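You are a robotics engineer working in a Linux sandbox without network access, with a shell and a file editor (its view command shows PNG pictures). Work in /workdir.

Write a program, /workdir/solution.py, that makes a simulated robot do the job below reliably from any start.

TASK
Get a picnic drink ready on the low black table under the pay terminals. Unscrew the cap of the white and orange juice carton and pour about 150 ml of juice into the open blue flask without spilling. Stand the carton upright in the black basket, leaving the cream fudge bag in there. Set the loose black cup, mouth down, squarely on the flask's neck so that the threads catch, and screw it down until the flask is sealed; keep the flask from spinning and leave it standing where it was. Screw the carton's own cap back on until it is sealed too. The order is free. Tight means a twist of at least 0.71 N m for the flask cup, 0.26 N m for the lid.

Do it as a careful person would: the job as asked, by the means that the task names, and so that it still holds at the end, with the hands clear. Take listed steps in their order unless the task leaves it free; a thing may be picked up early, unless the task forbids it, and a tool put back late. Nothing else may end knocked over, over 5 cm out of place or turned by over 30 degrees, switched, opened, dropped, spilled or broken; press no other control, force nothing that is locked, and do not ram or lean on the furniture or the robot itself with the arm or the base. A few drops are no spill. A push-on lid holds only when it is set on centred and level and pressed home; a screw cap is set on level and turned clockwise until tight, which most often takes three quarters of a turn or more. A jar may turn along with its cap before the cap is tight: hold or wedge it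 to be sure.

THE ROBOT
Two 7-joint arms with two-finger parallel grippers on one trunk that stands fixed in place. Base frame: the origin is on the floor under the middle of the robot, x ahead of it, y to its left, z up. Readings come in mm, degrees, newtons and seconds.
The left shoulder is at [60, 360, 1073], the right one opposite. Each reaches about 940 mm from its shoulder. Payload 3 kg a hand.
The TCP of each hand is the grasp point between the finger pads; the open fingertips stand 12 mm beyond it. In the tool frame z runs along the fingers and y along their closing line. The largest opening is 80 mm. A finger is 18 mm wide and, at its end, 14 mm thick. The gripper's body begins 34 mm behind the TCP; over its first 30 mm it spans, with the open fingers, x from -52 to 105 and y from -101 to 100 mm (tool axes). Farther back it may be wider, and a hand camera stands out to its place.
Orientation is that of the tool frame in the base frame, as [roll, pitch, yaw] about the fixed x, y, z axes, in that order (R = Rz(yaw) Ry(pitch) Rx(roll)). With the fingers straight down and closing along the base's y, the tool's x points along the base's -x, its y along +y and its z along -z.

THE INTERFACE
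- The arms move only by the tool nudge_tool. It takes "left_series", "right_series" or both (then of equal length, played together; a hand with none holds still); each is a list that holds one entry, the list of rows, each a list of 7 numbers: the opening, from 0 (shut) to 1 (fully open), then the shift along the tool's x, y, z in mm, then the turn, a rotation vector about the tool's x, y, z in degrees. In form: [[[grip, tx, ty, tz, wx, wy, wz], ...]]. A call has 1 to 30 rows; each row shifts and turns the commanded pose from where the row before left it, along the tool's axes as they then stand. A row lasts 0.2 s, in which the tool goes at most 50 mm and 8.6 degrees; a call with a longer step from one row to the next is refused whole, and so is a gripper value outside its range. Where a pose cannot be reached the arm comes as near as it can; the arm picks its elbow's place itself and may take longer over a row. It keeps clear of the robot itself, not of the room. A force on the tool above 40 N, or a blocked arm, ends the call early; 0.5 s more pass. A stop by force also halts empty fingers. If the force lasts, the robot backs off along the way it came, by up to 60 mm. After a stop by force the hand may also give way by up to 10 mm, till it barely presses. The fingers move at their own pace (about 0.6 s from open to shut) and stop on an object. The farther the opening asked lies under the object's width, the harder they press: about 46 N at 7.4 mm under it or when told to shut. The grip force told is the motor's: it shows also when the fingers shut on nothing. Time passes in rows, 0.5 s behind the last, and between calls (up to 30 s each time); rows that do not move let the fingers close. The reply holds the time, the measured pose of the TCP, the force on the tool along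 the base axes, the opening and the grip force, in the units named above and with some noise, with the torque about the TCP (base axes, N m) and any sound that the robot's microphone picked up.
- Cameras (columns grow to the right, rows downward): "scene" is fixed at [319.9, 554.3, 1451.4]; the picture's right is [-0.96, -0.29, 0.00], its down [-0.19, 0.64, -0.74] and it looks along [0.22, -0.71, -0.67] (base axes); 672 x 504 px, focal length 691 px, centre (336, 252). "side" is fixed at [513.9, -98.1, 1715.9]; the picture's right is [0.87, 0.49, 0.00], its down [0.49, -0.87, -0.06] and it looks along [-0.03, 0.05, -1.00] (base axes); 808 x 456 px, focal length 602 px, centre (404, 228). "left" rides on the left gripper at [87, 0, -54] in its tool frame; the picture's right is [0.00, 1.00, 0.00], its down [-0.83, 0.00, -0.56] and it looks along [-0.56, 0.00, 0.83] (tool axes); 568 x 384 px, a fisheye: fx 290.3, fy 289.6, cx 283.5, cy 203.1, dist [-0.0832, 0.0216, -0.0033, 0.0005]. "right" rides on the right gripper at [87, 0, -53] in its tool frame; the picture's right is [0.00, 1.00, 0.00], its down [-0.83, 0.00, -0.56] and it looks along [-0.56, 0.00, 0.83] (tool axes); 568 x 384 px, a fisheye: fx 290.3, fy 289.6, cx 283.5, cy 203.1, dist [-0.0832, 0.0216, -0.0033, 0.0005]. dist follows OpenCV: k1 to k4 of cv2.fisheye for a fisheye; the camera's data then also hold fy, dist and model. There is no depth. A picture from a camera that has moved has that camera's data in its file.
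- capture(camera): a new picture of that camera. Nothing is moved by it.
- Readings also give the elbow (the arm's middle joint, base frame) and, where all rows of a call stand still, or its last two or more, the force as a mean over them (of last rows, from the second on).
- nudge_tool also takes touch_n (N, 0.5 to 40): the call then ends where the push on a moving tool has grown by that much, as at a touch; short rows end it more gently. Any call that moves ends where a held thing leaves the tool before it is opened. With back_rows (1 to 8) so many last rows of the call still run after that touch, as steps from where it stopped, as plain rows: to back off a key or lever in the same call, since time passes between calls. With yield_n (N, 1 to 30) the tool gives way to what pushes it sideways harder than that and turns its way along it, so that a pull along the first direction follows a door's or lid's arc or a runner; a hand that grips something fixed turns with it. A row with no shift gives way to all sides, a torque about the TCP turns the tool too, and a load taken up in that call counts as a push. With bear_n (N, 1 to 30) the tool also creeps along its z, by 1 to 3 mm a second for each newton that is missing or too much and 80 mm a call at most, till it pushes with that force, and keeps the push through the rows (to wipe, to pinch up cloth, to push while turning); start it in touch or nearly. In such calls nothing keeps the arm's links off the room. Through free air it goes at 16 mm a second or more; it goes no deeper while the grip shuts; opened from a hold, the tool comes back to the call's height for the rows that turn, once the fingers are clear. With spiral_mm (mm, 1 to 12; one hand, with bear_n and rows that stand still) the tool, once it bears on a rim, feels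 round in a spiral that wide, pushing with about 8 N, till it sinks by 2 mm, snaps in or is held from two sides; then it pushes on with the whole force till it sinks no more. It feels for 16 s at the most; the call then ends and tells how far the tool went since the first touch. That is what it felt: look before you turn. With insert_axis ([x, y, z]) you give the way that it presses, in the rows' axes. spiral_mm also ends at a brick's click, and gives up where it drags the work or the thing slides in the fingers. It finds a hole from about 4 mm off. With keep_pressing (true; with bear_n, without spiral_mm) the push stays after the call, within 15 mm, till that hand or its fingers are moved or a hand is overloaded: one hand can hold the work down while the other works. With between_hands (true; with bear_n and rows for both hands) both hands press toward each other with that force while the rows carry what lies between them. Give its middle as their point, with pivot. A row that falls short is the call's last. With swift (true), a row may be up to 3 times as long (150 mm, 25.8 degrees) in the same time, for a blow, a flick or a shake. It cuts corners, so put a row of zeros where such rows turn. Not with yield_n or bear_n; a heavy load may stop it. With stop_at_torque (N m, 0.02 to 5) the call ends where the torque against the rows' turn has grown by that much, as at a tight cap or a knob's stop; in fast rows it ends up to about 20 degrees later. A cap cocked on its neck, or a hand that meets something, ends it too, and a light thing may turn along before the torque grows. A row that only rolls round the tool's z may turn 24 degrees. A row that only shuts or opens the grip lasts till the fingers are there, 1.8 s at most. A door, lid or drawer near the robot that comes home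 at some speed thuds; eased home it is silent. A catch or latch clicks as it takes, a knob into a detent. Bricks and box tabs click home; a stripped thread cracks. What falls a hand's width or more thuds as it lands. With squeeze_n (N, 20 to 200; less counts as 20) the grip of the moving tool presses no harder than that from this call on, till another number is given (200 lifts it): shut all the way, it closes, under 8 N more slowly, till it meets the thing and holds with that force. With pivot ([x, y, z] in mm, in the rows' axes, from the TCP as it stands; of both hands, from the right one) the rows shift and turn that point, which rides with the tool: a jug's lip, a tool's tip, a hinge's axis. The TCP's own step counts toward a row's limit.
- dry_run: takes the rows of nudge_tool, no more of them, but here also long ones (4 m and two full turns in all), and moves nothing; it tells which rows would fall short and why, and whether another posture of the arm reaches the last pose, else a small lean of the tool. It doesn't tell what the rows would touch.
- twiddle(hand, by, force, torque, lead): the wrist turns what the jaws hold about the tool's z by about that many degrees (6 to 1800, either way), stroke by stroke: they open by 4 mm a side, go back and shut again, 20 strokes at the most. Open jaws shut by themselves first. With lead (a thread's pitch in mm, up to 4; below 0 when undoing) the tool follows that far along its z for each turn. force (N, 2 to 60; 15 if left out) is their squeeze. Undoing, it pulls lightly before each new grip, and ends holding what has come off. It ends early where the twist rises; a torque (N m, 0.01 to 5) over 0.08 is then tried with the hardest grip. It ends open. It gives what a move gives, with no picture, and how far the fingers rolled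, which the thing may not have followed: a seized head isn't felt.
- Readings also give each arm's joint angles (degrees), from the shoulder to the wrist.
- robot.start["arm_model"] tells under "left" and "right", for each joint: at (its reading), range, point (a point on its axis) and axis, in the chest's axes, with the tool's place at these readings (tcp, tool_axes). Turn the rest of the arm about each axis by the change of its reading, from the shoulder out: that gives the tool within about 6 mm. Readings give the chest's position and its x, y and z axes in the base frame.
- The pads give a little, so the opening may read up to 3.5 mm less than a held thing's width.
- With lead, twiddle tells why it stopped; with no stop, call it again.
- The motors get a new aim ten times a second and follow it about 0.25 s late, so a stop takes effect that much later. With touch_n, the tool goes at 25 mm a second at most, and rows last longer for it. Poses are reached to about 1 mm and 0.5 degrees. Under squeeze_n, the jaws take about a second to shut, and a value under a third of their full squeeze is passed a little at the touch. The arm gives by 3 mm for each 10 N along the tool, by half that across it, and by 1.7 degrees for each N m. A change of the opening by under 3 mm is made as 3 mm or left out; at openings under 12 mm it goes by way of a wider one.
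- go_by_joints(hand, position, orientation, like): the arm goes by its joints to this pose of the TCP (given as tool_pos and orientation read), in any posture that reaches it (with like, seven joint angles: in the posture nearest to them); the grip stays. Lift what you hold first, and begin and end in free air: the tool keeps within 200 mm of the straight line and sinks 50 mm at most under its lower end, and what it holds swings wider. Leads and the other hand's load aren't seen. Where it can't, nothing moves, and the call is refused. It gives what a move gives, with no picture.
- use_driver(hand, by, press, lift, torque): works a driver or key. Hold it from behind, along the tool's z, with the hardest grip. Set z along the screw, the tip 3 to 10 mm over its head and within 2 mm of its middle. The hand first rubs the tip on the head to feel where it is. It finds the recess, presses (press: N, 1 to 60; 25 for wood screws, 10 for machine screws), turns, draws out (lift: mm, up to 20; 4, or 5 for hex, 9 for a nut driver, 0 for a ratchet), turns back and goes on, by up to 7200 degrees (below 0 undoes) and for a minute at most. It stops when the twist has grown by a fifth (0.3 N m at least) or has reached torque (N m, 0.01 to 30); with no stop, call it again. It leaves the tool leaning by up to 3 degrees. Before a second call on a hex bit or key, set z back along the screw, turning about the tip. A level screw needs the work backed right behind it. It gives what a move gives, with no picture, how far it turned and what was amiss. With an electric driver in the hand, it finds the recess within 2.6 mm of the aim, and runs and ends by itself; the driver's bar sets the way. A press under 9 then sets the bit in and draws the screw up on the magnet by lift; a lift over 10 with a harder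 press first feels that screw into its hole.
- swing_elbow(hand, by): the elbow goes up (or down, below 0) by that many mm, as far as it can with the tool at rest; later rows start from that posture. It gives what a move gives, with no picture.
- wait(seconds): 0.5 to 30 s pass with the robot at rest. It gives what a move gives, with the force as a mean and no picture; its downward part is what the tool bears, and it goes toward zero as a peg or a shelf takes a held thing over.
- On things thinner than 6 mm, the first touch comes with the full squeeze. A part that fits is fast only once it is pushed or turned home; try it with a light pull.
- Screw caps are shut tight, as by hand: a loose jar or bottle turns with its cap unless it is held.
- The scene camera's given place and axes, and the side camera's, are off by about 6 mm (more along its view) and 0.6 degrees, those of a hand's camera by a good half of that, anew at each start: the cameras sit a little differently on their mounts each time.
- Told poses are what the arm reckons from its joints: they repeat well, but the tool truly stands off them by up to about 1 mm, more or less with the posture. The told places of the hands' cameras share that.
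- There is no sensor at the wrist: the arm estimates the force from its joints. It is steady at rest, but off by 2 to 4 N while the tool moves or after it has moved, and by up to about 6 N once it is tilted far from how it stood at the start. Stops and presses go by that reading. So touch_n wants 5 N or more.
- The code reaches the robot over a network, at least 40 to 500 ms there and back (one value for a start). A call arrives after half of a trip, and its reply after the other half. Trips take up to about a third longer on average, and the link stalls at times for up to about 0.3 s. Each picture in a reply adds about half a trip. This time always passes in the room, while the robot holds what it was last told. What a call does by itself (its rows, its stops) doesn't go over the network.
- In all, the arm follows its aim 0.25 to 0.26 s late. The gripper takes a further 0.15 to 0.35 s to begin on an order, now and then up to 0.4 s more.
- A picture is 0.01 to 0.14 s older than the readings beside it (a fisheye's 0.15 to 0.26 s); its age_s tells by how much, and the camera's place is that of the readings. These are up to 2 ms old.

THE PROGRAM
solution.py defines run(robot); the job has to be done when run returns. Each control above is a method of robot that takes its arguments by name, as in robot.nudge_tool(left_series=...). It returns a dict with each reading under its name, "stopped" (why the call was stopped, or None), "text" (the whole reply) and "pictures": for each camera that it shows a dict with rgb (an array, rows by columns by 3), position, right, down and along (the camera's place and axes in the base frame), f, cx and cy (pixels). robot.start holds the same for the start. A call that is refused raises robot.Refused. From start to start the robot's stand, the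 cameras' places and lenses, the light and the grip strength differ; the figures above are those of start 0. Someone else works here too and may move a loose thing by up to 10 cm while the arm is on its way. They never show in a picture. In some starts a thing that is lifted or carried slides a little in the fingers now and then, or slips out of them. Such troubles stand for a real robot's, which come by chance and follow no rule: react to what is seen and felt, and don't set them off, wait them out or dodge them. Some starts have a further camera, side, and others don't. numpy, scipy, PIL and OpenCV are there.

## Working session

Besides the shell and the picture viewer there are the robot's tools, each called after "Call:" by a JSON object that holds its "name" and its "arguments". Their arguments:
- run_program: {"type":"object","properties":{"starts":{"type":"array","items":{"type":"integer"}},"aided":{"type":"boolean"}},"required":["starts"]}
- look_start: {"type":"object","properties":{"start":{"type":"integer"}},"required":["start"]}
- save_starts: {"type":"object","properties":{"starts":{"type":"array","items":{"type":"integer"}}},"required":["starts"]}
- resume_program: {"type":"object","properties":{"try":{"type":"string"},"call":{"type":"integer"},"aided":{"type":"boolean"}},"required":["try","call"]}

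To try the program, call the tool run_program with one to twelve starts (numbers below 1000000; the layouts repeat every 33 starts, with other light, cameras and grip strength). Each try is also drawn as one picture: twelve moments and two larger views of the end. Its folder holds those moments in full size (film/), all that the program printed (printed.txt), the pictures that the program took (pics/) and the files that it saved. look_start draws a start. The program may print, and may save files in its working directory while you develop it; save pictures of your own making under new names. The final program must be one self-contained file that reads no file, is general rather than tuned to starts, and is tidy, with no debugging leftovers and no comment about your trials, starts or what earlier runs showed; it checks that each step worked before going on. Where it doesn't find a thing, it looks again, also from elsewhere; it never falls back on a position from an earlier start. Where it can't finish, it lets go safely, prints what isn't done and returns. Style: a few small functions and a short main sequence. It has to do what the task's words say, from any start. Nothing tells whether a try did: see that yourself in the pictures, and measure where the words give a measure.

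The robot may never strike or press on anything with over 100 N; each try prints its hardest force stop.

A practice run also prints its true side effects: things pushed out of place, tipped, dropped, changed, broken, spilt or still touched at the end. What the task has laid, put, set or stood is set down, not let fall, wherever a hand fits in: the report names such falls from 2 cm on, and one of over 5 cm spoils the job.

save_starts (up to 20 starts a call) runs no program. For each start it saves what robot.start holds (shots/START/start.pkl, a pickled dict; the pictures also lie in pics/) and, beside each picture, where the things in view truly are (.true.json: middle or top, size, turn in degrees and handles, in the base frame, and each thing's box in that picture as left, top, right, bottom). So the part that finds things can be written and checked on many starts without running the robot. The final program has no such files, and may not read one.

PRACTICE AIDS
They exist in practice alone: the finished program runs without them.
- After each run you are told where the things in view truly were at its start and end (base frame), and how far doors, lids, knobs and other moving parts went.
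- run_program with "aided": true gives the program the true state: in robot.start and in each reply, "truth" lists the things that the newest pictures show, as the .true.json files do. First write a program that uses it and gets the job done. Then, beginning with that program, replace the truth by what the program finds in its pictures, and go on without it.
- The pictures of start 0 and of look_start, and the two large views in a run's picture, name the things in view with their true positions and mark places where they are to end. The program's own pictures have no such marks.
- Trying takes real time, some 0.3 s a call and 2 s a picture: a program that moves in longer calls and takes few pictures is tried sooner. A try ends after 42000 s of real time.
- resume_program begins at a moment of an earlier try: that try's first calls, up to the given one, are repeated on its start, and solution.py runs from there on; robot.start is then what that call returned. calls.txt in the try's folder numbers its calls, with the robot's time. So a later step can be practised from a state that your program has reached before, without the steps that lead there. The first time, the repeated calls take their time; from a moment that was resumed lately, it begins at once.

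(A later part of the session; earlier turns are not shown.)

Call:
{"name": "run_program", "arguments": {"starts": [248,249,250,251,252,253,254,255,256,257,258,259]}}

```text
start 248: the program ran to its end; ended at 493 s after 296 calls; force stops 0; side effects: none; picture: runs/039_start248/film.png
truly, at the start (base frame, mm): juice carton middle [570.0, 130.0, 672.0], turned 180.0 degrees; vacuum flask middle [619.0, -145.0, 682.0], turned 180.0 degrees; black plastic basket top [693.0, 56.0, 558.0], turned -101.0 degrees; left terminal finish key middle [616.0, -211.0, 1010.0], slid to -0.0 (shut 0.0, open 3.0); left terminal remove key middle [625.0, -183.0, 1010.0], slid to -0.0 (shut 0.0, open 3.0); left terminal cancel key middle [634.0, -156.0, 1010.0], slid to -0.0 (shut 0.0, open 3.0); right terminal cancel key middle [531.0, -469.0, 1010.0], slid to -0.0 (shut 0.0, open 3.0); lid middle [570.0, 130.0, 787.0], turned 180.0 degrees; right terminal remove key middle [521.0, -497.0, 1010.0], slid to -0.0 (shut 0.0, open 3.0); right terminal finish key middle [512.0, -524.0, 1010.0], slid to -0.0 (shut 0.0, open 3.0)
truly, at the end (base frame, mm): juice carton middle [690.0, 73.0, 676.0], turned 169.0 degrees; vacuum flask middle [617.0, -144.0, 682.0], turned 174.0 degrees; black plastic basket top [689.0, 56.0, 558.0], turned -99.0 degrees; flask cup middle [617.0, -144.0, 787.0], turned 173.0 degrees; lid middle [690.0, 73.0, 791.0], turned 72.0 degrees; left terminal cancel key middle [634.0, -156.0, 1010.0], slid to -0.0 (shut 0.0, open 3.0); left terminal remove key middle [625.0, -183.0, 1010.0], slid to -0.0 (shut 0.0, open 3.0); left terminal finish key middle [616.0, -211.0, 1010.0], slid to -0.0 (shut 0.0, open 3.0); fudge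 bag middle [679.0, -21.0, 604.0], turned -97.0 degrees; laminated offer sheet middle [612.0, 5.0, 555.0], turned -101.0 degrees; black plastic basket middle [689.0, 56.0, 598.0], turned -103.0 degrees; crumpled carrier bag middle [545.0, -46.0, 353.0], its own corners [[473.0, -141.0, 323.0], [571.0, -162.0, 350.0], [638.0, 41.0, 353.0], [521.0, 73.0, 323.0]], 62% lying open; right terminal remove key middle [521.0, -497.0, 1010.0], slid to -0.0 (shut 0.0, open 3.0)
truly, parts that move: left terminal finish key slides from 0 (shut) to 3 (open) mm: -0 at the start, -0 to -0 on the way, -0 at the end; left terminal remove key slides from 0 (shut) to 3 (open) mm: -0 at the start, -0 to -0 on the way, -0 at the end; left terminal cancel key slides from 0 (shut) to 3 (open) mm: -0 at the start, -0 to -0 on the way, -0 at the end; right terminal cancel key slides from 0 (shut) to 3 (open) mm: -0 at the start, -0 to -0 on the way, -0 at the end; right terminal remove key slides from 0 (shut) to 3 (open) mm: -0 at the start, -0 to -0 on the way, -0 at the end; right terminal finish key slides from 0 (shut) to 3 (open) mm: -0 at the start, -0 to -0 on the way, -0 at the end
Once more: the carton slid in the fingers.
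gauge 130; level 129; gauge 150; level 150; Poured about 150 ml.
turned 370
Done: the juice is in the flask, the carton is in the basket, and both are sealed.

start 249: the program ran to its end; ended at 478 s after 267 calls; force stops 0; side effects: none; picture: runs/039_start249/film.png
truly, at the start (base frame, mm): juice carton middle [570.0, 80.0, 672.0], turned 180.0 degrees; vacuum flask middle [619.0, -195.0, 682.0], turned -180.0 degrees; black plastic basket top [693.0, 6.0, 558.0], turned -101.0 degrees; left terminal finish key middle [616.0, -261.0, 1010.0], slid to -0.0 (shut 0.0, open 3.0); left terminal remove key middle [625.0, -233.0, 1010.0], slid to -0.0 (shut 0.0, open 3.0); left terminal cancel key middle [634.0, -206.0, 1010.0], slid to -0.0 (shut 0.0, open 3.0); right terminal cancel key middle [531.0, -519.0, 1010.0], slid to -0.0 (shut 0.0, open 3.0); right terminal remove key middle [522.0, -547.0, 1010.0], slid to -0.0 (shut 0.0, open 3.0); lid middle [570.0, 80.0, 787.0], turned 180.0 degrees; right terminal finish key middle [513.0, -574.0, 1010.0], slid to -0.0 (shut 0.0, open 3.0)
truly, at the end (base frame, mm): juice carton middle [695.0, 28.0, 676.0], turned 170.0 degrees; vacuum flask middle [623.0, -194.0, 682.0], turned 174.0 degrees; black plastic basket top [693.0, 6.0, 558.0], turned -101.0 degrees; flask cup middle [623.0, -194.0, 787.0], turned 174.0 degrees; lid middle [695.0, 28.0, 791.0], turned 83.0 degrees; left terminal cancel key middle [634.0, -206.0, 1010.0], slid to -0.0 (shut 0.0, open 3.0); left terminal remove key middle [625.0, -233.0, 1010.0], slid to -0.0 (shut 0.0, open 3.0); left terminal finish key middle [616.0, -261.0, 1010.0], slid to -0.0 (shut 0.0, open 3.0); fudge bag middle [681.0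, -71.0, 604.0], turned -99.0 degrees; laminated offer sheet middle [612.0, -45.0, 555.0], turned -100.0 degrees; black plastic basket middle [693.0, 6.0, 598.0], turned -105.0 degrees; right terminal cancel key middle [531.0, -519.0, 1010.0], slid to -0.0 (shut 0.0, open 3.0); right terminal remove key middle [522.0, -547.0, 1010.0], slid to -0.0 (shut 0.0, open 3.0)
truly, parts that move: left terminal finish key slides from 0 (shut) to 3 (open) mm: -0 at the start, -0 to -0 on the way, -0 at the end; left terminal remove key slides from 0 (shut) to 3 (open) mm: -0 at the start, -0 to -0 on the way, -0 at the end; left terminal cancel key slides from 0 (shut) to 3 (open) mm: -0 at the start, -0 to -0 on the way, -0 at the end; right terminal cancel key slides from 0 (shut) to 3 (open) mm: -0 at the start, -0 to -0 on the way, -0 at the end; right terminal remove key slides from 0 (shut) to 3 (open) mm: -0 at the start, -0 to -0 on the way, -0 at the end; right terminal finish key slides from 0 (shut) to 3 (open) mm: -0 at the start, -0 to -0 on the way, -0 at the end
gauge 130; level 111; gauge 150; level 152; Poured about 151 ml.
turned 369
Done: the juice is in the flask, the carton is in the basket, and both are sealed.

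start 250: the program ran to its end; ended at 439 s after 275 calls; force stops 0; side effects: none; picture: runs/039_start250/film.png
truly, at the start (base frame, mm): juice carton middle [570.0, 180.0, 672.0], turned 180.0 degrees; vacuum flask middle [619.0, -95.0, 682.0], turned 180.0 degrees; black plastic basket top [693.0, 106.0, 558.0], turned -101.0 degrees; left terminal finish key middle [616.0, -161.0, 1010.0], slid to -0.0 (shut 0.0, open 3.0); left terminal remove key middle [625.0, -133.0, 1010.0], slid to -0.0 (shut 0.0, open 3.0); right terminal cancel key middle [531.0, -419.0, 1010.0], slid to -0.0 (shut 0.0, open 3.0); left terminal cancel key middle [634.0, -106.0, 1010.0], slid to -0.0 (shut 0.0, open 3.0); right terminal remove key middle [521.0, -447.0, 1010.0], slid to -0.0 (shut 0.0, open 3.0); right terminal finish key middle [512.0, -474.0, 1010.0], slid to -0.0 (shut 0.0, open 3.0); lid middle [570.0, 180.0, 787.0], turned 180.0 degrees
truly, at the end (base frame, mm): juice carton middle [688.0, 125.0, 676.0], turned 170.0 degrees; vacuum flask middle [620.0, -93.0, 682.0], turned 173.0 degrees; black plastic basket top [693.0, 106.0, 558.0], turned -101.0 degrees; flask cup middle [620.0, -93.0, 787.0], turned 172.0 degrees; lid middle [688.0, 125.0, 791.0], turned 84.0 degrees; left terminal cancel key middle [634.0, -106.0, 1010.0], slid to -0.0 (shut 0.0, open 3.0); left terminal remove key middle [625.0, -133.0, 1010.0], slid to -0.0 (shut 0.0, open 3.0); left terminal finish key middle [616.0, -161.0, 1010.0], slid to -0.0 (shut 0.0, open 3.0); fudge bag middle [681.0, 29.0, 604.0], turned -99.0 degrees; laminated offer sheet middle [612.0, 55.0, 555.0], turned -100.0 degrees; black plastic basket middle [693.0, 106.0, 598.0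], turned -105.0 degrees; right terminal cancel key middle [531.0, -419.0, 1010.0], slid to -0.0 (shut 0.0, open 3.0); right terminal remove key middle [521.0, -447.0, 1010.0], slid to -0.0 (shut 0.0, open 3.0)
truly, parts that move: left terminal finish key slides from 0 (shut) to 3 (open) mm: -0 at the start, -0 to -0 on the way, -0 at the end; left terminal remove key slides from 0 (shut) to 3 (open) mm: -0 at the start, -0 to -0 on the way, -0 at the end; right terminal cancel key slides from 0 (shut) to 3 (open) mm: -0 at the start, -0 to -0 on the way, -0 at the end; left terminal cancel key slides from 0 (shut) to 3 (open) mm: -0 at the start, -0 to -0 on the way, -0 at the end; right terminal remove key slides from 0 (shut) to 3 (open) mm: -0 at the start, -0 to -0 on the way, -0 at the end; right terminal finish key slides from 0 (shut) to 3 (open) mm: -0 at the start, -0 to -0 on the way, -0 at the end
gauge 130; level 130; gauge 150; level 148; Poured about 149 ml.
turned 371
Done: the juice is in the flask, the carton is in the basket, and both are sealed.

start 251: the program ran to its end; ended at 456 s after 275 calls; force stops 0; side effects: none; picture: runs/039_start251/film.png
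truly, at the start (base frame, mm): juice carton middle [570.0, 130.0, 672.0], turned -180.0 degrees; vacuum flask middle [619.0, -145.0, 682.0], turned -180.0 degrees; black plastic basket top [693.0, 56.0, 558.0], turned -101.0 degrees; left terminal finish key middle [616.0, -211.0, 1010.0], slid to -0.0 (shut 0.0, open 3.0); left terminal remove key middle [625.0, -183.0, 1010.0], slid to -0.0 (shut 0.0, open 3.0); left terminal cancel key middle [634.0, -156.0, 1010.0], slid to -0.0 (shut 0.0, open 3.0); right terminal cancel key middle [531.0, -469.0, 1010.0], slid to -0.0 (shut 0.0, open 3.0); right terminal remove key middle [522.0, -497.0, 1010.0], slid to -0.0 (shut 0.0, open 3.0); lid middle [570.0, 130.0, 787.0], turned -180.0 degrees
truly, at the end (base frame, mm): juice carton middle [696.0, 78.0, 676.0], turned 170.0 degrees; vacuum flask middle [619.0, -147.0, 682.0], turned 172.0 degrees; black plastic basket top [693.0, 56.0, 558.0], turned -101.0 degrees; flask cup middle [619.0, -147.0, 787.0], turned 172.0 degrees; lid middle [696.0, 78.0, 791.0], turned 86.0 degrees; left terminal cancel key middle [634.0, -156.0, 1010.0], slid to -0.0 (shut 0.0, open 3.0); left terminal remove key middle [625.0, -183.0, 1010.0], slid to -0.0 (shut 0.0, open 3.0); left terminal finish key middle [616.0, -211.0, 1010.0], slid to -0.0 (shut 0.0, open 3.0); fudge bag middle [681.0, -21.0, 604.0], turned -99.0 degrees; laminated offer sheet middle [612.0, 5.0, 555.0], turned -101.0 degrees; black plastic basket middle [693.0, 56.0, 598.0], turned -105.0 degrees; right terminal cancel key middle [531.0, -469.0, 1010.0], slid to -0.0 (shut 0.0, open 3.0)
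truly, parts that move: left terminal finish key slides from 0 (shut) to 3 (open) mm: -0 at the start, -0 to -0 on the way, -0 at the end; left terminal remove key slides from 0 (shut) to 3 (open) mm: -0 at the start, -0 to -0 on the way, -0 at the end; left terminal cancel key slides from 0 (shut) to 3 (open) mm: -0 at the start, -0 to -0 on the way, -0 at the end; right terminal cancel key slides from 0 (shut) to 3 (open) mm: -0 at the start, -0 to -0 on the way, -0 at the end; right terminal remove key slides from 0 (shut) to 3 (open) mm: -0 at the start, -0 to -0 on the way, -0 at the end; right terminal finish key slides from 0 (shut) to 3 (open) mm: -0 at the start, -0 to -0 on the way, -0 at the end
gauge 130; level 122; gauge 150; level 151; Poured about 151 ml.
turned 370
Done: the juice is in the flask, the carton is in the basket, and both are sealed.

start 252: the program ran to its end; ended at 556 s after 274 calls; force stops 0; side effects: none; picture: runs/039_start252/film.png
truly, at the start (base frame, mm): juice carton middle [570.0, 80.0, 672.0], turned 180.0 degrees; vacuum flask middle [619.0, -195.0, 682.0], turned -180.0 degrees; black plastic basket top [693.0, 6.0, 558.0], turned -101.0 degrees; left terminal finish key middle [616.0, -261.0, 1010.0], slid to -0.0 (shut 0.0, open 3.0); left terminal remove key middle [625.0, -233.0, 1010.0], slid to -0.0 (shut 0.0, open 3.0); right terminal cancel key middle [531.0, -519.0, 1010.0], slid to -0.0 (shut 0.0, open 3.0); left terminal cancel key middle [634.0, -206.0, 1010.0], slid to -0.0 (shut 0.0, open 3.0); right terminal remove key middle [522.0, -547.0, 1010.0], slid to -0.0 (shut 0.0, open 3.0); right terminal finish key middle [513.0, -574.0, 1010.0], slid to -0.0 (shut 0.0, open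 3.0); lid middle [570.0, 80.0, 787.0], turned 180.0 degrees
truly, at the end (base frame, mm): juice carton middle [697.0, 20.0, 676.0], turned 170.0 degrees; vacuum flask middle [618.0, -195.0, 682.0], turned 174.0 degrees; black plastic basket top [693.0, 6.0, 558.0], turned -101.0 degrees; flask cup middle [618.0, -195.0, 787.0], turned 174.0 degrees; lid middle [697.0, 20.0, 791.0], turned 84.0 degrees; left terminal cancel key middle [634.0, -206.0, 1010.0], slid to -0.0 (shut 0.0, open 3.0); left terminal remove key middle [625.0, -233.0, 1010.0], slid to -0.0 (shut 0.0, open 3.0); left terminal finish key middle [616.0, -261.0, 1010.0], slid to -0.0 (shut 0.0, open 3.0); fudge bag middle [681.0, -71.0, 604.0], turned -99.0 degrees; laminated offer sheet middle [612.0, -45.0, 555.0], turned -100.0 degrees; black plastic basket middle [693.0, 6.0, 598.0], turned -105.0 degrees; crumpled carrier bag middle [545.0, -96.0, 353.0], its own corners [[473.0, -191.0, 323.0], [571.0, -211.0, 350.0], [638.0, -9.0, 353.0], [521.0, 23.0, 323.0]], 62% lying open; right terminal cancel key middle [531.0, -519.0, 1010.0], slid to -0.0 (shut 0.0, open 3.0); right terminal remove key middle [522.0, -547.0, 1010.0], slid to -0.0 (shut 0.0, open 3.0)
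truly, parts that move: left terminal finish key slides from 0 (shut) to 3 (open) mm: -0 at the start, -0 to -0 on the way, -0 at the end; left terminal remove key slides from 0 (shut) to 3 (open) mm: -0 at the start, -0 to -0 on the way, -0 at the end; right terminal cancel key slides from 0 (shut) to 3 (open) mm: -0 at the start, -0 to -0 on the way, -0 at the end; left terminal cancel key slides from 0 (shut) to 3 (open) mm: -0 at the start, -0 to -0 on the way, -0 at the end; right terminal remove key slides from 0 (shut) to 3 (open) mm: -0 at the start, -0 to -0 on the way, -0 at the end; right terminal finish key slides from 0 (shut) to 3 (open) mm: -0 at the start, -0 to -0 on the way, -0 at the end
gauge 130; level 121; gauge 150; level 152; Poured about 151 ml.
turned 368
Done: the juice is in the flask, the carton is in the basket, and both are sealed.

start 253: the program ran to its end; ended at 442 s after 267 calls; force stops 0; side effects: none; picture: runs/039_start253/film.png
truly, at the start (base frame, mm): juice carton middle [570.0, 180.0, 672.0], turned 180.0 degrees; vacuum flask middle [619.0, -95.0, 682.0], turned 180.0 degrees; black plastic basket top [693.0, 106.0, 558.0], turned -101.0 degrees; left terminal finish key middle [616.0, -161.0, 1010.0], slid to -0.0 (shut 0.0, open 3.0); left terminal remove key middle [625.0, -133.0, 1010.0], slid to -0.0 (shut 0.0, open 3.0); left terminal cancel key middle [634.0, -106.0, 1010.0], slid to -0.0 (shut 0.0, open 3.0); right terminal cancel key middle [531.0, -419.0, 1010.0], slid to -0.0 (shut 0.0, open 3.0); right terminal remove key middle [521.0, -447.0, 1010.0], slid to -0.0 (shut 0.0, open 3.0); lid middle [570.0, 180.0, 787.0], turned 180.0 degrees; right terminal finish key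 middle [512.0, -474.0, 1010.0], slid to -0.0 (shut 0.0, open 3.0)
truly, at the end (base frame, mm): juice carton middle [701.0, 125.0, 676.0], turned 170.0 degrees; vacuum flask middle [619.0, -94.0, 682.0], turned 174.0 degrees; black plastic basket top [693.0, 106.0, 558.0], turned -101.0 degrees; flask cup middle [619.0, -94.0, 787.0], turned 173.0 degrees; lid middle [701.0, 125.0, 791.0], turned 86.0 degrees; left terminal cancel key middle [634.0, -106.0, 1010.0], slid to -0.0 (shut 0.0, open 3.0); left terminal remove key middle [625.0, -133.0, 1010.0], slid to -0.0 (shut 0.0, open 3.0); left terminal finish key middle [616.0, -161.0, 1010.0], slid to -0.0 (shut 0.0, open 3.0); fudge bag middle [681.0, 29.0, 604.0], turned -99.0 degrees; laminated offer sheet middle [612.0, 55.0, 555.0], turned -100.0 degrees; black plastic basket middle [693.0, 106.0, 598.0], turned -105.0 degrees; crumpled carrier bag middle [545.0, 4.0, 353.0], its own corners [[473.0, -91.0, 323.0], [571.0, -112.0, 350.0], [638.0, 91.0, 353.0], [521.0, 123.0, 323.0]], 62% lying open; right terminal cancel key middle [531.0, -419.0, 1010.0], slid to -0.0 (shut 0.0, open 3.0); right terminal remove key middle [521.0, -447.0, 1010.0], slid to -0.0 (shut 0.0, open 3.0)
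truly, parts that move: left terminal finish key slides from 0 (shut) to 3 (open) mm: -0 at the start, -0 to -0 on the way, -0 at the end; left terminal remove key slides from 0 (shut) to 3 (open) mm: -0 at the start, -0 to -0 on the way, -0 at the end; left terminal cancel key slides from 0 (shut) to 3 (open) mm: -0 at the start, -0 to -0 on the way, -0 at the end; right terminal cancel key slides from 0 (shut) to 3 (open) mm: -0 at the start, -0 to -0 on the way, -0 at the end; right terminal remove key slides from 0 (shut) to 3 (open) mm: -0 at the start, -0 to -0 on the way, -0 at the end; right terminal finish key slides from 0 (shut) to 3 (open) mm: -0 at the start, -0 to -0 on the way, -0 at the end
gauge 130; level 118; gauge 149; level 152; Poured about 151 ml.
turned 371
Done: the juice is in the flask, the carton is in the basket, and both are sealed.

start 254: the program ran to its end; ended at 435 s after 269 calls; force stops 0; side effects: none; picture: runs/039_start254/film.png
truly, at the start (base frame, mm): juice carton middle [570.0, 130.0, 672.0], turned 180.0 degrees; vacuum flask middle [619.0, -145.0, 682.0], turned -180.0 degrees; black plastic basket top [693.0, 56.0, 558.0], turned -101.0 degrees; left terminal finish key middle [616.0, -211.0, 1010.0], slid to -0.0 (shut 0.0, open 3.0); left terminal remove key middle [625.0, -183.0, 1010.0], slid to -0.0 (shut 0.0, open 3.0); left terminal cancel key middle [634.0, -156.0, 1010.0], slid to -0.0 (shut 0.0, open 3.0); right terminal cancel key middle [531.0, -469.0, 1010.0], slid to -0.0 (shut 0.0, open 3.0); right terminal remove key middle [522.0, -497.0, 1010.0], slid to -0.0 (shut 0.0, open 3.0); right terminal finish key middle [513.0, -524.0, 1010.0], slid to -0.0 (shut 0.0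, open 3.0); lid middle [570.0, 130.0, 787.0], turned 180.0 degrees
truly, at the end (base frame, mm): juice carton middle [697.0, 76.0, 676.0], turned 169.0 degrees; vacuum flask middle [618.0, -146.0, 682.0], turned 175.0 degrees; black plastic basket top [693.0, 56.0, 558.0], turned -101.0 degrees; flask cup middle [618.0, -146.0, 787.0], turned 175.0 degrees; lid middle [697.0, 76.0, 791.0], turned 86.0 degrees; left terminal cancel key middle [634.0, -156.0, 1010.0], slid to -0.0 (shut 0.0, open 3.0); left terminal remove key middle [625.0, -183.0, 1010.0], slid to -0.0 (shut 0.0, open 3.0); left terminal finish key middle [616.0, -211.0, 1010.0], slid to -0.0 (shut 0.0, open 3.0); fudge bag middle [681.0, -21.0, 604.0], turned -99.0 degrees; laminated offer sheet middle [612.0, 5.0, 555.0], turned -100.0 degrees; black plastic basket middle [693.0, 56.0, 598.0], turned -105.0 degrees; right terminal cancel key middle [531.0, -469.0, 1010.0], slid to -0.0 (shut 0.0, open 3.0); right terminal remove key middle [522.0, -497.0, 1010.0], slid to -0.0 (shut 0.0, open 3.0)
truly, parts that move: left terminal finish key slides from 0 (shut) to 3 (open) mm: -0 at the start, -0 to -0 on the way, -0 at the end; left terminal remove key slides from 0 (shut) to 3 (open) mm: -0 at the start, -0 to -0 on the way, -0 at the end; left terminal cancel key slides from 0 (shut) to 3 (open) mm: -0 at the start, -0 to -0 on the way, -0 at the end; right terminal cancel key slides from 0 (shut) to 3 (open) mm: -0 at the start, -0 to -0 on the way, -0 at the end; right terminal remove key slides from 0 (shut) to 3 (open) mm: -0 at the start, -0 to -0 on the way, -0 at the end; right terminal finish key slides from 0 (shut) to 3 (open) mm: -0 at the start, -0 to -0 on the way, -0 at the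 end
gauge 131; level 132; gauge 150; level 155; Poured about 152 ml.
turned 370
Done: the juice is in the flask, the carton is in the basket, and both are sealed.

start 255: the program ran to its end; ended at 564 s after 265 calls; force stops 0; side effects: none; picture: runs/039_start255/film.png
truly, at the start (base frame, mm): juice carton middle [570.0, 180.0, 672.0], turned 180.0 degrees; vacuum flask middle [619.0, -95.0, 682.0], turned 180.0 degrees; black plastic basket top [693.0, 106.0, 558.0], turned -101.0 degrees; left terminal finish key middle [616.0, -161.0, 1010.0], slid to -0.0 (shut 0.0, open 3.0); left terminal remove key middle [625.0, -133.0, 1010.0], slid to -0.0 (shut 0.0, open 3.0); left terminal cancel key middle [634.0, -106.0, 1010.0], slid to -0.0 (shut 0.0, open 3.0); right terminal cancel key middle [531.0, -419.0, 1010.0], slid to -0.0 (shut 0.0, open 3.0); right terminal remove key middle [521.0, -447.0, 1010.0], slid to -0.0 (shut 0.0, open 3.0); right terminal finish key middle [512.0, -474.0, 1010.0], slid to -0.0 (shut 0.0, open 3.0); lid middle [570.0, 180.0, 787.0], turned 180.0 degrees
truly, at the end (base frame, mm): juice carton middle [697.0, 123.0, 676.0], turned 170.0 degrees; vacuum flask middle [618.0, -97.0, 682.0], turned 173.0 degrees; black plastic basket top [693.0, 106.0, 558.0], turned -101.0 degrees; flask cup middle [618.0, -97.0, 787.0], turned 172.0 degrees; lid middle [697.0, 123.0, 791.0], turned 84.0 degrees; left terminal cancel key middle [634.0, -106.0, 1010.0], slid to -0.0 (shut 0.0, open 3.0); left terminal remove key middle [625.0, -133.0, 1010.0], slid to -0.0 (shut 0.0, open 3.0); left terminal finish key middle [616.0, -161.0, 1010.0], slid to -0.0 (shut 0.0, open 3.0); fudge bag middle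 [681.0, 29.0, 604.0], turned -99.0 degrees; laminated offer sheet middle [612.0, 55.0, 555.0], turned -100.0 degrees; black plastic basket middle [693.0, 106.0, 598.0], turned -105.0 degrees; crumpled carrier bag middle [545.0, 4.0, 353.0], its own corners [[473.0, -91.0, 323.0], [571.0, -112.0, 350.0], [638.0, 91.0, 353.0], [521.0, 123.0, 323.0]], 62% lying open; right terminal cancel key middle [531.0, -419.0, 1010.0], slid to -0.0 (shut 0.0, open 3.0); right terminal remove key middle [521.0, -447.0, 1010.0], slid to -0.0 (shut 0.0, open 3.0)
truly, parts that move: left terminal finish key slides from 0 (shut) to 3 (open) mm: -0 at the start, -0 to -0 on the way, -0 at the end; left terminal remove key slides from 0 (shut) to 3 (open) mm: -0 at the start, -0 to -0 on the way, -0 at the end; left terminal cancel key slides from 0 (shut) to 3 (open) mm: -0 at the start, -0 to -0 on the way, -0 at the end; right terminal cancel key slides from 0 (shut) to 3 (open) mm: -0 at the start, -0 to -0 on the way, -0 at the end; right terminal remove key slides from 0 (shut) to 3 (open) mm: -0 at the start, -0 to -0 on the way, -0 at the end; right terminal finish key slides from 0 (shut) to 3 (open) mm: -0 at the start, -0 to -0 on the way, -0 at the end
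gauge 130; level 112; gauge 151; level 150; Poured about 150 ml.
turned 371
Done: the juice is in the flask, the carton is in the basket, and both are sealed.

start 256: the program ran to its end; ended at 438 s after 268 calls; force stops 0; side effects: none; picture: runs/039_start256/film.png
truly, at the start (base frame, mm): juice carton middle [570.0, 130.0, 672.0], turned 180.0 degrees; vacuum flask middle [619.0, -145.0, 682.0], turned 180.0 degrees; black plastic basket top [693.0, 56.0, 558.0], turned -101.0 degrees; left terminal finish key middle [616.0, -211.0, 1010.0], slid to -0.0 (shut 0.0, open 3.0); left terminal remove key middle [625.0, -183.0, 1010.0], slid to -0.0 (shut 0.0, open 3.0); left terminal cancel key middle [634.0, -156.0, 1010.0], slid to -0.0 (shut 0.0, open 3.0); right terminal cancel key middle [531.0, -469.0, 1010.0], slid to -0.0 (shut 0.0, open 3.0); right terminal remove key middle [521.0, -497.0, 1010.0], slid to -0.0 (shut 0.0, open 3.0); right terminal finish key middle [512.0, -524.0, 1010.0], slid to -0.0 (shut 0.0, open 3.0); lid middle [570.0, 130.0, 787.0], turned 180.0 degrees
truly, at the end (base frame, mm): juice carton middle [697.0, 71.0, 676.0], turned 169.0 degrees; vacuum flask middle [619.0, -146.0, 682.0], turned 174.0 degrees; black plastic basket top [693.0, 56.0, 558.0], turned -101.0 degrees; flask cup middle [619.0, -146.0, 787.0], turned 174.0 degrees; lid middle [697.0, 71.0, 791.0], turned 79.0 degrees; left terminal cancel key middle [634.0, -156.0, 1010.0], slid to -0.0 (shut 0.0, open 3.0); left terminal remove key middle [625.0, -183.0, 1010.0], slid to -0.0 (shut 0.0, open 3.0); left terminal finish key middle [616.0, -211.0, 1010.0], slid to -0.0 (shut 0.0, open 3.0); fudge bag middle [681.0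, -21.0, 604.0], turned -99.0 degrees; laminated offer sheet middle [612.0, 5.0, 555.0], turned -101.0 degrees; black plastic basket middle [693.0, 56.0, 598.0], turned -105.0 degrees; right terminal cancel key middle [531.0, -469.0, 1010.0], slid to -0.0 (shut 0.0, open 3.0); right terminal remove key middle [521.0, -497.0, 1010.0], slid to -0.0 (shut 0.0, open 3.0)
truly, parts that move: left terminal finish key slides from 0 (shut) to 3 (open) mm: -0 at the start, -0 to -0 on the way, -0 at the end; left terminal remove key slides from 0 (shut) to 3 (open) mm: -0 at the start, -0 to -0 on the way, -0 at the end; left terminal cancel key slides from 0 (shut) to 3 (open) mm: -0 at the start, -0 to -0 on the way, -0 at the end; right terminal cancel key slides from 0 (shut) to 3 (open) mm: -0 at the start, -0 to -0 on the way, -0 at the end; right terminal remove key slides from 0 (shut) to 3 (open) mm: -0 at the start, -0 to -0 on the way, -0 at the end; right terminal finish key slides from 0 (shut) to 3 (open) mm: -0 at the start, -0 to -0 on the way, -0 at the end
gauge 130; level 131; gauge 150; level 152; Poured about 151 ml.
turned 369
Done: the juice is in the flask, the carton is in the basket, and both are sealed.

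start 257: the program ran to its end; ended at 525 s after 292 calls; force stops 0; side effects: none; picture: runs/039_start257/film.png
truly, at the start (base frame, mm): juice carton middle [570.0, 180.0, 672.0], turned 180.0 degrees; vacuum flask middle [619.0, -95.0, 682.0], turned 180.0 degrees; black plastic basket top [693.0, 106.0, 558.0], turned -101.0 degrees; left terminal finish key middle [616.0, -161.0, 1010.0], slid to -0.0 (shut 0.0, open 3.0); left terminal remove key middle [625.0, -133.0, 1010.0], slid to -0.0 (shut 0.0, open 3.0); left terminal cancel key middle [634.0, -106.0, 1010.0], slid to -0.0 (shut 0.0, open 3.0); right terminal cancel key middle [531.0, -419.0, 1010.0], slid to -0.0 (shut 0.0, open 3.0); right terminal remove key middle [521.0, -447.0, 1010.0], slid to -0.0 (shut 0.0, open 3.0); right terminal finish key middle [512.0, -474.0, 1010.0], slid to -0.0 (shut 0.0, open 3.0); lid middle [570.0, 180.0, 787.0], turned 180.0 degrees
truly, at the end (base frame, mm): juice carton middle [687.0, 128.0, 676.0], turned 170.0 degrees; vacuum flask middle [616.0, -99.0, 682.0], turned 174.0 degrees; black plastic basket top [693.0, 106.0, 558.0], turned -100.0 degrees; flask cup middle [617.0, -99.0, 787.0], turned 177.0 degrees; lid middle [687.0, 128.0, 791.0], turned 72.0 degrees; left terminal cancel key middle [634.0, -106.0, 1010.0], slid to -0.0 (shut 0.0, open 3.0); left terminal remove key middle [625.0, -133.0, 1010.0], slid to -0.0 (shut 0.0, open 3.0); left terminal finish key middle [616.0, -161.0, 1010.0], slid to -0.0 (shut 0.0, open 3.0); fudge bag middle [681.0, 29.0, 604.0], turned -98.0 degrees; laminated offer sheet middle [610.0, 54.0, 555.0], turned -100.0 degrees; black plastic basket middle [693.0, 106.0, 598.0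], turned -104.0 degrees; crumpled carrier bag middle [545.0, 4.0, 353.0], its own corners [[473.0, -91.0, 323.0], [571.0, -112.0, 350.0], [638.0, 91.0, 353.0], [521.0, 123.0, 323.0]], 62% lying open; right terminal cancel key middle [531.0, -419.0, 1010.0], slid to -0.0 (shut 0.0, open 3.0); right terminal remove key middle [521.0, -447.0, 1010.0], slid to -0.0 (shut 0.0, open 3.0)
truly, parts that move: left terminal finish key slides from 0 (shut) to 3 (open) mm: -0 at the start, -0 to -0 on the way, -0 at the end; left terminal remove key slides from 0 (shut) to 3 (open) mm: -0 at the start, -0 to -0 on the way, -0 at the end; left terminal cancel key slides from 0 (shut) to 3 (open) mm: -0 at the start, -0 to -0 on the way, -0 at the end; right terminal cancel key slides from 0 (shut) to 3 (open) mm: -0 at the start, -0 to -0 on the way, -0 at the end; right terminal remove key slides from 0 (shut) to 3 (open) mm: -0 at the start, -0 to -0 on the way, -0 at the end; right terminal finish key slides from 0 (shut) to 3 (open) mm: -0 at the start, -0 to -0 on the way, -0 at the end
Once more: the carton slid in the fingers.
gauge 130; level 116; gauge 150; level 155; Poured about 152 ml.
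turned 368
Done: the juice is in the flask, the carton is in the basket, and both are sealed.

start 258: the program ran to its end; ended at 478 s after 273 calls; force stops 0; side effects: none; picture: runs/039_start258/film.png
truly, at the start (base frame, mm): juice carton middle [570.0, 130.0, 672.0], turned 180.0 degrees; vacuum flask middle [619.0, -145.0, 682.0], turned 180.0 degrees; black plastic basket top [693.0, 56.0, 558.0], turned -101.0 degrees; left terminal finish key middle [616.0, -211.0, 1010.0], slid to -0.0 (shut 0.0, open 3.0); left terminal remove key middle [625.0, -183.0, 1010.0], slid to -0.0 (shut 0.0, open 3.0); left terminal cancel key middle [634.0, -156.0, 1010.0], slid to -0.0 (shut 0.0, open 3.0); right terminal cancel key middle [531.0, -469.0, 1010.0], slid to -0.0 (shut 0.0, open 3.0); right terminal remove key middle [521.0, -497.0, 1010.0], slid to -0.0 (shut 0.0, open 3.0); right terminal finish key middle [512.0, -524.0, 1010.0], slid to -0.0 (shut 0.0, open 3.0); lid middle [570.0, 130.0, 787.0], turned 180.0 degrees
truly, at the end (base frame, mm): juice carton middle [698.0, 74.0, 676.0], turned 169.0 degrees; vacuum flask middle [619.0, -147.0, 682.0], turned 177.0 degrees; black plastic basket top [693.0, 56.0, 558.0], turned -101.0 degrees; flask cup middle [619.0, -147.0, 788.0], turned -177.0 degrees; lid middle [698.0, 74.0, 791.0], turned 84.0 degrees; left terminal cancel key middle [634.0, -156.0, 1010.0], slid to -0.0 (shut 0.0, open 3.0); left terminal remove key middle [625.0, -183.0, 1010.0], slid to -0.0 (shut 0.0, open 3.0); left terminal finish key middle [616.0, -211.0, 1010.0], slid to -0.0 (shut 0.0, open 3.0); fudge bag middle [681.0, -21.0, 604.0], turned -99.0 degrees; laminated offer sheet middle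 [612.0, 5.0, 555.0], turned -101.0 degrees; black plastic basket middle [693.0, 56.0, 598.0], turned -105.0 degrees; right terminal cancel key middle [531.0, -469.0, 1010.0], slid to -0.0 (shut 0.0, open 3.0); right terminal remove key middle [521.0, -497.0, 1010.0], slid to -0.0 (shut 0.0, open 3.0)
truly, parts that move: left terminal finish key slides from 0 (shut) to 3 (open) mm: -0 at the start, -0 to -0 on the way, -0 at the end; left terminal remove key slides from 0 (shut) to 3 (open) mm: -0 at the start, -0 to -0 on the way, -0 at the end; left terminal cancel key slides from 0 (shut) to 3 (open) mm: -0 at the start, -0 to -0 on the way, -0 at the end; right terminal cancel key slides from 0 (shut) to 3 (open) mm: -0 at the start, -0 to -0 on the way, -0 at the end; right terminal remove key slides from 0 (shut) to 3 (open) mm: -0 at the start, -0 to -0 on the way, -0 at the end; right terminal finish key slides from 0 (shut) to 3 (open) mm: -0 at the start, -0 to -0 on the way, -0 at the end
gauge 130; level 138; gauge 150; level 153; Poured about 151 ml.
turned 362
Done: the juice is in the flask, the carton is in the basket, and both are sealed.

start 259: the program ran to its end; ended at 451 s after 275 calls; force stops 0; side effects: none; picture: runs/039_start259/film.png
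truly, at the start (base frame, mm): juice carton middle [570.0, 130.0, 672.0], turned 180.0 degrees; vacuum flask middle [619.0, -145.0, 682.0], turned 180.0 degrees; black plastic basket top [693.0, 56.0, 558.0], turned -101.0 degrees; left terminal finish key middle [616.0, -211.0, 1010.0], slid to -0.0 (shut 0.0, open 3.0); left terminal remove key middle [625.0, -183.0, 1010.0], slid to -0.0 (shut 0.0, open 3.0); left terminal cancel key middle [634.0, -156.0, 1010.0], slid to -0.0 (shut 0.0, open 3.0); right terminal cancel key middle [531.0, -469.0, 1010.0], slid to -0.0 (shut 0.0, open 3.0); right terminal remove key middle [521.0, -497.0, 1010.0], slid to -0.0 (shut 0.0, open 3.0); right terminal finish key middle [512.0, -524.0, 1010.0], slid to -0.0 (shut 0.0, open 3.0); lid middle [570.0, 130.0, 787.0], turned 180.0 degrees
truly, at the end (base frame, mm): juice carton middle [698.0, 74.0, 676.0], turned 170.0 degrees; vacuum flask middle [618.0, -148.0, 682.0], turned 175.0 degrees; black plastic basket top [693.0, 56.0, 558.0], turned -101.0 degrees; flask cup middle [618.0, -148.0, 787.0], turned 175.0 degrees; lid middle [698.0, 74.0, 791.0], turned 81.0 degrees; left terminal cancel key middle [634.0, -156.0, 1010.0], slid to -0.0 (shut 0.0, open 3.0); left terminal remove key middle [625.0, -183.0, 1010.0], slid to -0.0 (shut 0.0, open 3.0); left terminal finish key middle [616.0, -211.0, 1010.0], slid to -0.0 (shut 0.0, open 3.0); fudge bag middle [681.0, -21.0, 604.0], turned -99.0 degrees; laminated offer sheet middle [612.0, 5.0, 555.0], turned -101.0 degrees; black plastic basket middle [693.0, 56.0, 598.0], turned -105.0 degrees; crumpled carrier bag middle [545.0, -46.0, 353.0], its own corners [[473.0, -141.0, 323.0], [571.0, -162.0, 350.0],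 [638.0, 41.0, 353.0], [521.0, 73.0, 323.0]], 62% lying open; right terminal cancel key middle [531.0, -469.0, 1010.0], slid to -0.0 (shut 0.0, open 3.0)
truly, parts that move: left terminal finish key slides from 0 (shut) to 3 (open) mm: -0 at the start, -0 to -0 on the way, -0 at the end; left terminal remove key slides from 0 (shut) to 3 (open) mm: -0 at the start, -0 to -0 on the way, -0 at the end; left terminal cancel key slides from 0 (shut) to 3 (open) mm: -0 at the start, -0 to -0 on the way, -0 at the end; right terminal cancel key slides from 0 (shut) to 3 (open) mm: -0 at the start, -0 to -0 on the way, -0 at the end; right terminal remove key slides from 0 (shut) to 3 (open) mm: -0 at the start, -0 to -0 on the way, -0 at the end; right terminal finish key slides from 0 (shut) to 3 (open) mm: -0 at the start, -0 to -0 on the way, -0 at the end
gauge 130; level 135; gauge 150; level 153; Poured about 152 ml.
turned 370
Done: the juice is in the flask, the carton is in the basket, and both are sealed.
```

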